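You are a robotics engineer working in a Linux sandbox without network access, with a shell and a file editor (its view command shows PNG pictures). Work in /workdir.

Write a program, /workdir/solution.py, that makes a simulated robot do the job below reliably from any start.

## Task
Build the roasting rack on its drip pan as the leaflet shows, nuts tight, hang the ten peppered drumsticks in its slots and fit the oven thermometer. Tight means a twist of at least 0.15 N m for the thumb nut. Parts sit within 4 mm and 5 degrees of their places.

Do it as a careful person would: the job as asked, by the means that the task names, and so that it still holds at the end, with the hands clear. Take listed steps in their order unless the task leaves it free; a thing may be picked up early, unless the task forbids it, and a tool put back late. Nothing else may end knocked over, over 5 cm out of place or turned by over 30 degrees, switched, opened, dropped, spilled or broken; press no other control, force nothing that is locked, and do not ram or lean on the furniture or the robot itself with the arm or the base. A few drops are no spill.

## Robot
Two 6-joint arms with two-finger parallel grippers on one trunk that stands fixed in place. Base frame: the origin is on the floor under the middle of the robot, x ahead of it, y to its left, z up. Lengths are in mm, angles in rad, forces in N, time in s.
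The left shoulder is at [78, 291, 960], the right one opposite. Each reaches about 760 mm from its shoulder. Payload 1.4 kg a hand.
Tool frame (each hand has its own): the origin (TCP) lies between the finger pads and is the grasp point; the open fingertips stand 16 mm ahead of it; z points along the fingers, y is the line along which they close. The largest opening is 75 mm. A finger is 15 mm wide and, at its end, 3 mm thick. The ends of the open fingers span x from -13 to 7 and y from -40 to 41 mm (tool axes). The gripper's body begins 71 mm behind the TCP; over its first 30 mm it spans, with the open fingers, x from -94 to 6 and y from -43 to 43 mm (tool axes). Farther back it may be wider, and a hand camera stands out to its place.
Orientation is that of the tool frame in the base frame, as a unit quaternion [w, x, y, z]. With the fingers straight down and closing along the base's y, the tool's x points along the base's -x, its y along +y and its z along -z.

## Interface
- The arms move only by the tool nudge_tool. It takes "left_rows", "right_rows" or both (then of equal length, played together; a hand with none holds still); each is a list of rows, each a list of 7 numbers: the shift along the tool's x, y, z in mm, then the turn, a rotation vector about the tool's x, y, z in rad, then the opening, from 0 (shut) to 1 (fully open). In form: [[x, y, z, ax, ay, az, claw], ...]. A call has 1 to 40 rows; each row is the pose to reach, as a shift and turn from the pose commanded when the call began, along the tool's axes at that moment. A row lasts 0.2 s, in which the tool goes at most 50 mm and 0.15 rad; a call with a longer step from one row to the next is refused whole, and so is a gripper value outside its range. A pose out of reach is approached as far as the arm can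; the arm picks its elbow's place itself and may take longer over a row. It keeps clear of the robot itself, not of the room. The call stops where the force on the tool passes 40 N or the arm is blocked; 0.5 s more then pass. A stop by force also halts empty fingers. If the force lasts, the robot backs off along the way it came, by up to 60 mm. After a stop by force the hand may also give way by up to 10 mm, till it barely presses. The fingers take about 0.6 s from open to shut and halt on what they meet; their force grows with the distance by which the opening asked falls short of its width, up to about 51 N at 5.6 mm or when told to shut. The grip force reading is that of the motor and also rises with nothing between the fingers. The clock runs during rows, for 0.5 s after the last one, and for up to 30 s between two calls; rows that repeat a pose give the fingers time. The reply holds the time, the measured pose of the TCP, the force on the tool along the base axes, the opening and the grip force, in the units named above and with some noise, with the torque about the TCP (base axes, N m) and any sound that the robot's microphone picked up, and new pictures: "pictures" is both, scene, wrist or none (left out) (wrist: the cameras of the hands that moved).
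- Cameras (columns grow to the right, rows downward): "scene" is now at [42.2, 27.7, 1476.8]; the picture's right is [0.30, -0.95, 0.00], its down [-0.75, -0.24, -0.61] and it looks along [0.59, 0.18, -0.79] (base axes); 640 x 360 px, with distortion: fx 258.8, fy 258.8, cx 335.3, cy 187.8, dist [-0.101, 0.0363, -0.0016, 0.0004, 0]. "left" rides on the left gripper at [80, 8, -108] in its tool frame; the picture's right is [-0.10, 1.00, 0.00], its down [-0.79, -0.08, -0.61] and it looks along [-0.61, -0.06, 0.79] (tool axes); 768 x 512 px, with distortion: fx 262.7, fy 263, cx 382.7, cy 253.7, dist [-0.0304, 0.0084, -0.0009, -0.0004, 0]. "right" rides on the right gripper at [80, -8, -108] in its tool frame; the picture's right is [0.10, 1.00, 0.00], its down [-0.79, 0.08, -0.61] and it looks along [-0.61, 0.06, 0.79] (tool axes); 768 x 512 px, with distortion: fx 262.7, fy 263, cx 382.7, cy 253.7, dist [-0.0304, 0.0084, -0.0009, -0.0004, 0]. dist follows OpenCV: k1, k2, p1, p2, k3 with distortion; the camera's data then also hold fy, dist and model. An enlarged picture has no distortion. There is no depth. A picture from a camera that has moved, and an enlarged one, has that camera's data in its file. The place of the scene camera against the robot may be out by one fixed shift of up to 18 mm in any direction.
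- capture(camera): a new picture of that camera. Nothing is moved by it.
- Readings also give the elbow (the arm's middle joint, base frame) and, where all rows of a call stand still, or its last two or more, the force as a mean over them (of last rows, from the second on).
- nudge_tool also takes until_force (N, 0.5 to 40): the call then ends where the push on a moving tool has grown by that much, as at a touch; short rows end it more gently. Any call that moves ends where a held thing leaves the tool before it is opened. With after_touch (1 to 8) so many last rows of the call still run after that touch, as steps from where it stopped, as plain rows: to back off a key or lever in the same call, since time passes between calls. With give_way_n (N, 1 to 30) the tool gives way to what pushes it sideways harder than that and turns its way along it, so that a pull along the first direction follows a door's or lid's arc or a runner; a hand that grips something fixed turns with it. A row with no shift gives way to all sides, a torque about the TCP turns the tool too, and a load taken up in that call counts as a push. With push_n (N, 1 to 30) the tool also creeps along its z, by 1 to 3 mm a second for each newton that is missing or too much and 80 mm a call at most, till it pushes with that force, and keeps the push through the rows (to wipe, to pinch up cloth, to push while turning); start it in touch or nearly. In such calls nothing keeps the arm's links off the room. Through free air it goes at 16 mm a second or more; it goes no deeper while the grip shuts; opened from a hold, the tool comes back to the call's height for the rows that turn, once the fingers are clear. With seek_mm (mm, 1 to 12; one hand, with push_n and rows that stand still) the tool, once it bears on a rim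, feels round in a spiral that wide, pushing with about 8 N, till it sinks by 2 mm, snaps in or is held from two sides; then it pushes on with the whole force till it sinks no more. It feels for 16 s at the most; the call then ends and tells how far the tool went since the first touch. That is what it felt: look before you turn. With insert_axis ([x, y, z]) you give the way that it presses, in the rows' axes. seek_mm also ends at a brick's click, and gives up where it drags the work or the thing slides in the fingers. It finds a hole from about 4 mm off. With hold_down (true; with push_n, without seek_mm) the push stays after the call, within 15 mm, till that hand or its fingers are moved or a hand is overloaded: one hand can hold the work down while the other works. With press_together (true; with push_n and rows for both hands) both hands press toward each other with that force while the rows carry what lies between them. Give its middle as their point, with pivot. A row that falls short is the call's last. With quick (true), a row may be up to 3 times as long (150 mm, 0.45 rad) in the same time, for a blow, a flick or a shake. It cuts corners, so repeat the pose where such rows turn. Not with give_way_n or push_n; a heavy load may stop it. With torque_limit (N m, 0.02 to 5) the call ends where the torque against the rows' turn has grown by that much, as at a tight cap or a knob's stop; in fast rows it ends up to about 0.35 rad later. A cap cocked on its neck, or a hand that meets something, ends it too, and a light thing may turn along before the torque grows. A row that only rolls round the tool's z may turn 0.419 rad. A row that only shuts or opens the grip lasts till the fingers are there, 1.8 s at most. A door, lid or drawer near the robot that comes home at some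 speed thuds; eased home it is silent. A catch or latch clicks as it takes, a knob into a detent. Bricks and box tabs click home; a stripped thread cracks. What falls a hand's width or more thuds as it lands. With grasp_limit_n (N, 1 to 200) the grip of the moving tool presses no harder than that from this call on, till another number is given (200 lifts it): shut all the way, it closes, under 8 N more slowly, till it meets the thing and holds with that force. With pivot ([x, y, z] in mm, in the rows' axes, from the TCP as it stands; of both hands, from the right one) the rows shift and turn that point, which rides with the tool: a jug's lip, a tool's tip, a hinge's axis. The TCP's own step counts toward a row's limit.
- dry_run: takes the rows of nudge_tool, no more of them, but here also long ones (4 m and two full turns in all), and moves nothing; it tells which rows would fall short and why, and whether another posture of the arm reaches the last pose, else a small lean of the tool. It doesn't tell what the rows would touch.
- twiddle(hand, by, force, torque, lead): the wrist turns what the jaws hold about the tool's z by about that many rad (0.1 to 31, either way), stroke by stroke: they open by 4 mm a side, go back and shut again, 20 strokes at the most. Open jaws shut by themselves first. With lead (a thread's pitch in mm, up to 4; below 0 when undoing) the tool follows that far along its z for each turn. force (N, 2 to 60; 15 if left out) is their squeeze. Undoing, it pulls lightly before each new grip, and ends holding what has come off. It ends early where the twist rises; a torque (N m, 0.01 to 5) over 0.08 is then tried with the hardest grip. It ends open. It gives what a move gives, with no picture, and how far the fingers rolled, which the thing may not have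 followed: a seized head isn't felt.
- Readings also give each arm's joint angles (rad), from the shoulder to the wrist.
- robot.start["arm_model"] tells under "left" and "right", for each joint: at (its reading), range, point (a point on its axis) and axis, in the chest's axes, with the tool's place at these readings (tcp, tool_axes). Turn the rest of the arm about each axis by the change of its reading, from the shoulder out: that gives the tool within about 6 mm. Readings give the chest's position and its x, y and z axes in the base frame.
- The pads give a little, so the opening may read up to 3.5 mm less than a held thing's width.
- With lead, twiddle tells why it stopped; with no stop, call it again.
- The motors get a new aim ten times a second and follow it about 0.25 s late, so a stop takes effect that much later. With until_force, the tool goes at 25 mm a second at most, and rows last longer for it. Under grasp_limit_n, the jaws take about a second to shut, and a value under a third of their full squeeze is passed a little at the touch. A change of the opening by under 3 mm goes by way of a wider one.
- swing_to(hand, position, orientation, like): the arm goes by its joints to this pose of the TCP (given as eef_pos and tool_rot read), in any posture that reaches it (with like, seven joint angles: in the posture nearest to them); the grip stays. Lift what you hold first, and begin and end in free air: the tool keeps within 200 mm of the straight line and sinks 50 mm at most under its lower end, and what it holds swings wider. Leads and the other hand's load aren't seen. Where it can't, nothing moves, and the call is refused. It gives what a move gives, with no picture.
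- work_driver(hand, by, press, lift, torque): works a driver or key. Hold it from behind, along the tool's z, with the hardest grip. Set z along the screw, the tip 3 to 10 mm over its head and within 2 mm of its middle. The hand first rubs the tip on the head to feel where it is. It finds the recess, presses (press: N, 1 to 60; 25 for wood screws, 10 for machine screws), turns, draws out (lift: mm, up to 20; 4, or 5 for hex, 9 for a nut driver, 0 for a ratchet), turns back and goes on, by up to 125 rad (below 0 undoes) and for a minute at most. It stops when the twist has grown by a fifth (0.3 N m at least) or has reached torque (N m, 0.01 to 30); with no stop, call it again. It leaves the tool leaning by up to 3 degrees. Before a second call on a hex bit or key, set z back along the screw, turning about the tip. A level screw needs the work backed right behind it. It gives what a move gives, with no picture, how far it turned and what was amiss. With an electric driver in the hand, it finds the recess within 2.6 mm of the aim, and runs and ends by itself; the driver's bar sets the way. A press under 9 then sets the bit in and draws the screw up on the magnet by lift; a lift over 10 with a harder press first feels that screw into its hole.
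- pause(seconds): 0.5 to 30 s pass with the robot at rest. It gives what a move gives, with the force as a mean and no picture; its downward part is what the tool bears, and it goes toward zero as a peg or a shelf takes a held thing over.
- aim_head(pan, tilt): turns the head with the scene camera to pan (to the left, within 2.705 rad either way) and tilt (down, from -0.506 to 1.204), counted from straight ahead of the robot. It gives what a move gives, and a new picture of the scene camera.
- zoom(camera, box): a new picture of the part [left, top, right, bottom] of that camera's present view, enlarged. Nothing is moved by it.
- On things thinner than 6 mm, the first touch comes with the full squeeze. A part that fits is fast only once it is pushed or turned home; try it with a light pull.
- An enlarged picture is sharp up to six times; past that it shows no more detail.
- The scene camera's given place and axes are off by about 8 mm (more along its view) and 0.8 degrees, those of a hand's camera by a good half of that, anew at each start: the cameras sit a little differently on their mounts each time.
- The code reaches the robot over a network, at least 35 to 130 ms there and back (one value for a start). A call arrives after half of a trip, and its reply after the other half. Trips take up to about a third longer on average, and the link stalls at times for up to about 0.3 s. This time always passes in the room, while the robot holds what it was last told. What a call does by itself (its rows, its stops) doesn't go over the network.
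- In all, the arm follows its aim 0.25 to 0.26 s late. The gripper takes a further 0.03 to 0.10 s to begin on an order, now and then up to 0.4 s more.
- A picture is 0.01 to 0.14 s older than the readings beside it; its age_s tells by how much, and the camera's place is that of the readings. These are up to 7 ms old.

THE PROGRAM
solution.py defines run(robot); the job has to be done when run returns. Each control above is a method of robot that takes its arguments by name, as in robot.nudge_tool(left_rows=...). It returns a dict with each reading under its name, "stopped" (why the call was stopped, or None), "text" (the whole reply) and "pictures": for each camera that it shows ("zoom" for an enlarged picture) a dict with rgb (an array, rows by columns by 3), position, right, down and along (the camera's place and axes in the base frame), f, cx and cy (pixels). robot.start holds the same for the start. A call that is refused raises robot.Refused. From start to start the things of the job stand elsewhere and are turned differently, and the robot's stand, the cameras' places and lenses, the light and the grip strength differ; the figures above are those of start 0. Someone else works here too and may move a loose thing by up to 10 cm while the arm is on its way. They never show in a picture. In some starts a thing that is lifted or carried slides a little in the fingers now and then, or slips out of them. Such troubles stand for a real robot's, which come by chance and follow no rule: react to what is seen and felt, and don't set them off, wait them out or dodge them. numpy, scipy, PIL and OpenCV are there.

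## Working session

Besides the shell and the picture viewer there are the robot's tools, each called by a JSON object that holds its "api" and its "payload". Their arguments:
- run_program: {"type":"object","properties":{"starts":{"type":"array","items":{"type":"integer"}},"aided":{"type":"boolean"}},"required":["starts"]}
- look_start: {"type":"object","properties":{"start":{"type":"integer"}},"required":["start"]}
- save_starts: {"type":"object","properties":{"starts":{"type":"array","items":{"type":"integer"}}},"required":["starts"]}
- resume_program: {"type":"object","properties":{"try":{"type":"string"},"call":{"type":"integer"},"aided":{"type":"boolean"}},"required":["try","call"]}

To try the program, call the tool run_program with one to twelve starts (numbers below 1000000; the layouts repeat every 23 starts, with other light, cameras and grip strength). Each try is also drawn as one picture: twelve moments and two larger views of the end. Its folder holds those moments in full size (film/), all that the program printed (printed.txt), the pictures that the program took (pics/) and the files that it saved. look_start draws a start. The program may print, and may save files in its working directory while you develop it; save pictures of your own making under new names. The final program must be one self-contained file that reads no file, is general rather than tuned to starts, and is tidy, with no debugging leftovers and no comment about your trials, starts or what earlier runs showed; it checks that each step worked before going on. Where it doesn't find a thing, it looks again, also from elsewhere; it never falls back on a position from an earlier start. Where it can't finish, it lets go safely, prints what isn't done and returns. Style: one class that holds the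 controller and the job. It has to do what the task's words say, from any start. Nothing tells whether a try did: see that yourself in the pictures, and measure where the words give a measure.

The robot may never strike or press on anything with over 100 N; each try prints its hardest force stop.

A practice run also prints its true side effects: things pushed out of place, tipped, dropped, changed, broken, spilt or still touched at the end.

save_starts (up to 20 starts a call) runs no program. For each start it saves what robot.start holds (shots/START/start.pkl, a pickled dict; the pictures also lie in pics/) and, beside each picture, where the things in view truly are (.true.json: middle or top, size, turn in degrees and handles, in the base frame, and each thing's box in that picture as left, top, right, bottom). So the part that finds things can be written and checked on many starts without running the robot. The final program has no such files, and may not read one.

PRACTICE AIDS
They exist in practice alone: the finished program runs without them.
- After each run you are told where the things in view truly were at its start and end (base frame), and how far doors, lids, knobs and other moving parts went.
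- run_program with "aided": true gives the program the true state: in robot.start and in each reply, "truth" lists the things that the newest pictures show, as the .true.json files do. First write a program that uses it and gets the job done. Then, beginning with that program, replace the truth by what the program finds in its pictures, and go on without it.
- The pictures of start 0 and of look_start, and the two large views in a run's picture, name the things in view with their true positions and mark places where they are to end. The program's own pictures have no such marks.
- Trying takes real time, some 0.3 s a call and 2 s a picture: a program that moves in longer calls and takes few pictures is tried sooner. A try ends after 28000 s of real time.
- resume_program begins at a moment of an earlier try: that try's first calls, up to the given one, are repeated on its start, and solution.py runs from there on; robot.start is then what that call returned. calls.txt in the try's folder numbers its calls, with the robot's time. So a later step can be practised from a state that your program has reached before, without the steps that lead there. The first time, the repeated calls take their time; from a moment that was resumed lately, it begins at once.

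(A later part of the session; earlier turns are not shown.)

View /tmp/a.png

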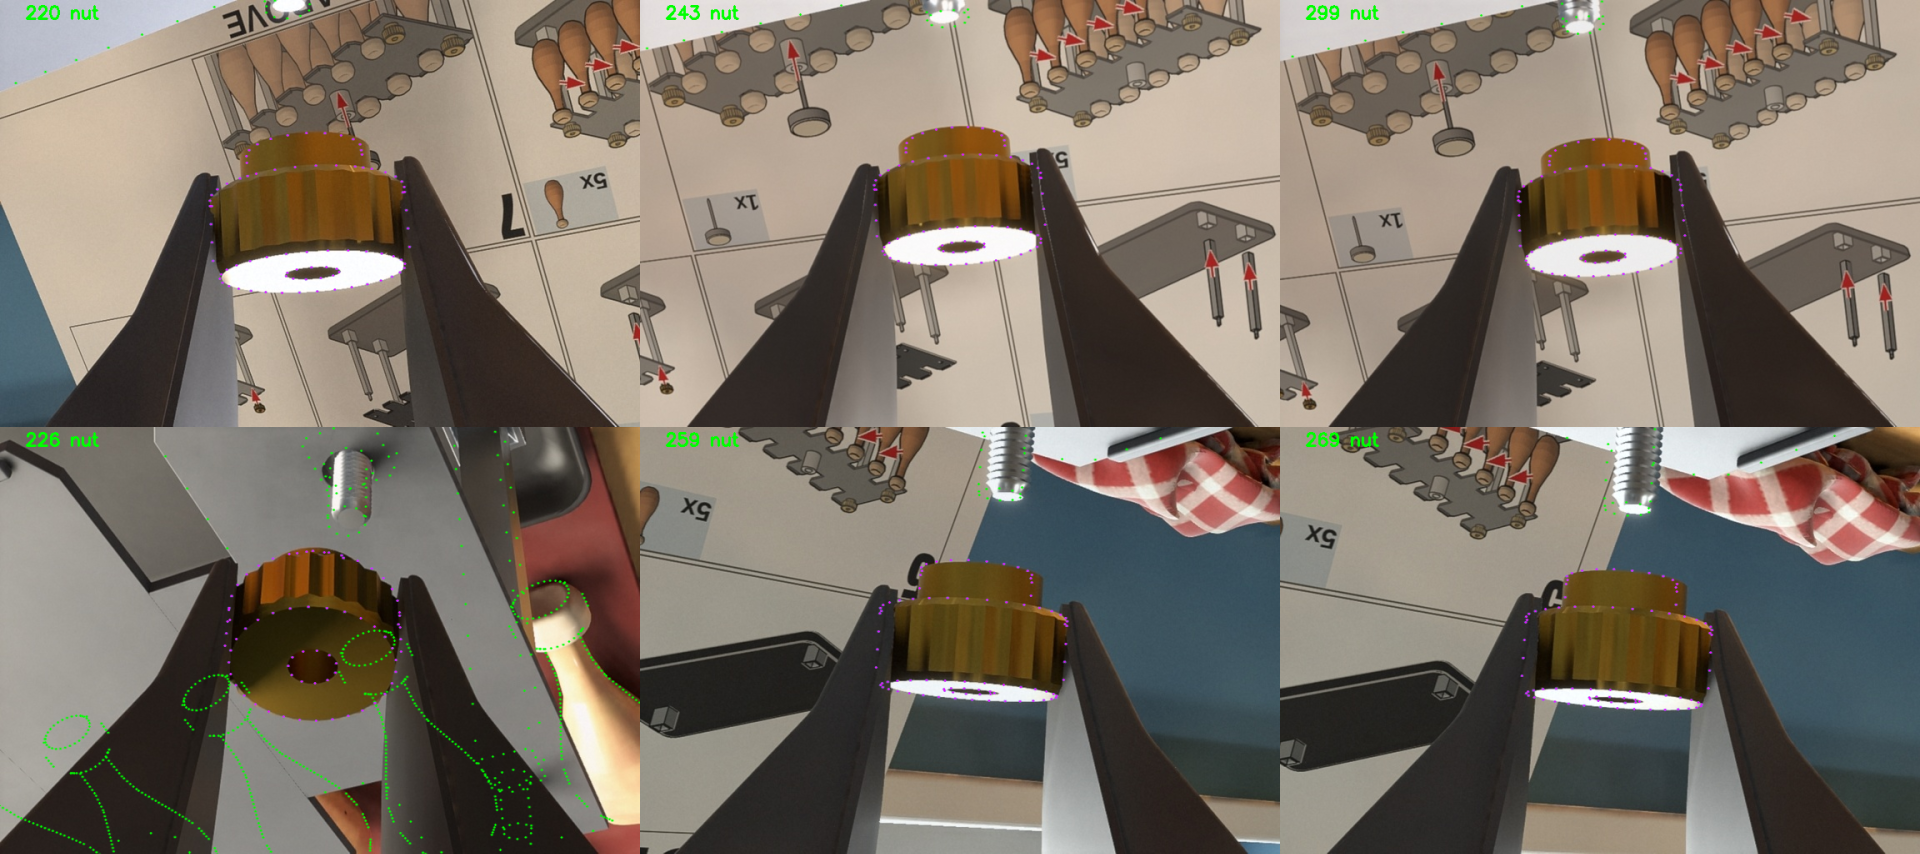

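```bash
cd /workdir; grep -v "look" runs/014_start41/log.txt | cut -c1-210 | sed -n 1,70p; ls runs/014_start41 runs/014_start41/film
```

```text
[0 0s] layout 18
[5 10s] gains scene [ 90. 100. 109.]
[5 10s] PAN [0. 0.] 0.00
[16 13s] stock plate [ -0.8 361.  763.3] t0 y65
[16 13s] stock drumstick [ -64.1 -233.   768.2] t93 y94 [-141.6 -233.2  768.1] t93 y88 [  -4.8 -233.3  768.1] t93 y87 [  72.6 -233.   768.2] t93 y93 [-143.9  228.5  768.1] t92 y-87 [-65.3 228.7 768.1] t92 y-94 
[16 13s] stock leg [  29.1 -400.1  897.8] t0 y57 [  29.5 -335.2  897.8] t0 y104 [ -35.5 -335.2  897.7] t0 y124 [ -35.6 -400.2  897.7] t0 y125
[16 13s] stock post [ 114.7 -367.5  817.9] t0 y164
[16 13s] stock thermometer [ 191.9 -188.4  761.9] t92 y137
[27 56s] gains left [ 95. 100. 110.]
[39 81s] gains right [125. 100. 109.]
[40 87s] STEP leg (np.float64(143.0), np.float64(45.0), 754.0)
[40 87s] PICK right leg [  29.1 -400.1  897.8] t0 y57 at 115.0 d6 h0 l19 r0 -> [-143.  -45.  754.] t0 h90 l20 r0
[44 96s] STEP leg (np.float64(143.0), np.float64(45.0), 754.0)
[55 96s] stock leg [  29.5 -335.2  897.8] t0 y104 [ -35.5 -335.2  897.7] t0 y124 [ -35.6 -400.2  897.7] t0 y125
[56 105s]   aim_hand [ 150. -430.  750.] right
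[58 110s]   aim_hand [ 150. -430.  750.] right
[60 116s]   aim_hand [ -90. -430.  750.] right
[62 121s]   aim_hand [ -90. -430.  750.] right
[64 126s]   aim_hand [ 150. -200.  750.] right
[66 130s]   aim_hand [ 150. -200.  750.] right
[68 135s]   aim_hand [ -90. -200.  750.] right
[70 139s]   aim_hand [ -90. -200.  750.] right
[73 151s]   aim_hand [150.   0. 750.] left
[75 156s]   aim_hand [150.   0. 750.] left
[77 162s]   aim_hand [-90.   0. 750.] left
[79 167s]   aim_hand [-90.   0. 750.] left
[81 170s]   aim_hand [150. 200. 750.] left
[83 176s]   aim_hand [150. 200. 750.] left
[85 181s]   aim_hand [-90. 200. 750.] left
[87 186s]   aim_hand [-90. 200. 750.] left
[89 191s]   aim_hand [150. 430. 750.] left
[91 196s]   aim_hand [150. 430. 750.] left
[93 200s]   aim_hand [-90. 430. 750.] left
[95 205s]   aim_hand [-90. 430. 750.] left
[96 205s] PICK right leg [ -35.6 -400.2  897.7] t0 y125 at 115.0 d6 h0 l20 r0 -> [-143.  -45.  754.] t0 h90 l20 r0
[101 216s] STEP leg (np.float64(143.0), np.float64(45.0), 754.0)
[112 217s] stock leg [  29.5 -335.2  897.8] t0 y104 [ -35.5 -335.2  897.7] t0 y124 [206.4 -23.3 745.8] t90 y91
[113 226s]   aim_hand [ 150. -430.  750.] right
[115 231s]   aim_hand [ 150. -430.  750.] right
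[117 236s]   aim_hand [ -90. -430.  750.] right
[119 240s]   aim_hand [ -90. -430.  750.] right
[121 246s]   aim_hand [ 150. -200.  750.] right
[123 252s]   aim_hand [ 150. -200.  750.] right
[125 257s]   aim_hand [ -90. -200.  750.] right
[127 261s]   aim_hand [ -90. -200.  750.] right
[130 273s]   aim_hand [150.   0. 750.] left
[132 278s]   aim_hand [150.   0. 750.] left
[134 284s]   aim_hand [-90.   0. 750.] left
[136 289s]   aim_hand [-90.   0. 750.] left
[138 294s]   aim_hand [150. 200. 750.] left
[140 300s]   aim_hand [150. 200. 750.] left
[142 305s]   aim_hand [-90. 200. 750.] left
[144 310s]   aim_hand [-90. 200. 750.] left
[146 315s]   aim_hand [150. 430. 750.] left
[148 319s]   aim_hand [150. 430. 750.] left
[150 324s]   aim_hand [-90. 430. 750.] left
[152 328s]   aim_hand [-90. 430. 750.] left
[153 328s] PICK right leg [  29.5 -335.2  897.8] t0 y104 at 115.0 d6 h2 l20 r0 -> [-143.  -45.  754.] t0 h90 l20 r0
[158 341s] STEP leg (np.float64(143.0), np.float64(45.0), 754.0)
[169 342s] stock leg [ -35.5 -335.2  897.7] t0 y124 [206.4 -23.3 745.8] t90 y91 [215.9 181.4 746.1] t90 y97
[170 351s]   aim_hand [ 150. -430.  750.] right
[172 356s]   aim_hand [ 150. -430.  750.] right
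[174 361s]   aim_hand [ -90. -430.  750.] right
[176 365s]   aim_hand [ -90. -430.  750.] right
[178 370s]   aim_hand [ 150. -200.  750.] right
[180 376s]   aim_hand [ 150. -200.  750.] right
[182 382s]   aim_hand [ -90. -200.  750.] right
[184 386s]   aim_hand [ -90. -200.  750.] right
[187 398s]   aim_hand [150.   0. 750.] left
[189 403s]   aim_hand [150.   0. 750.] left
runs/014_start41:
calls.txt
film
film.png
log.txt
pics
printed.txt
solution.py
v

runs/014_start41/film:
00_0s.png
01_37s.png
02_61s.png
03_87s.png
04_105s.png
05_146s.png
06_176s.png
07_217s.png
08_261s.png
09_328s.png
10_382s.png
11_430s.png
```

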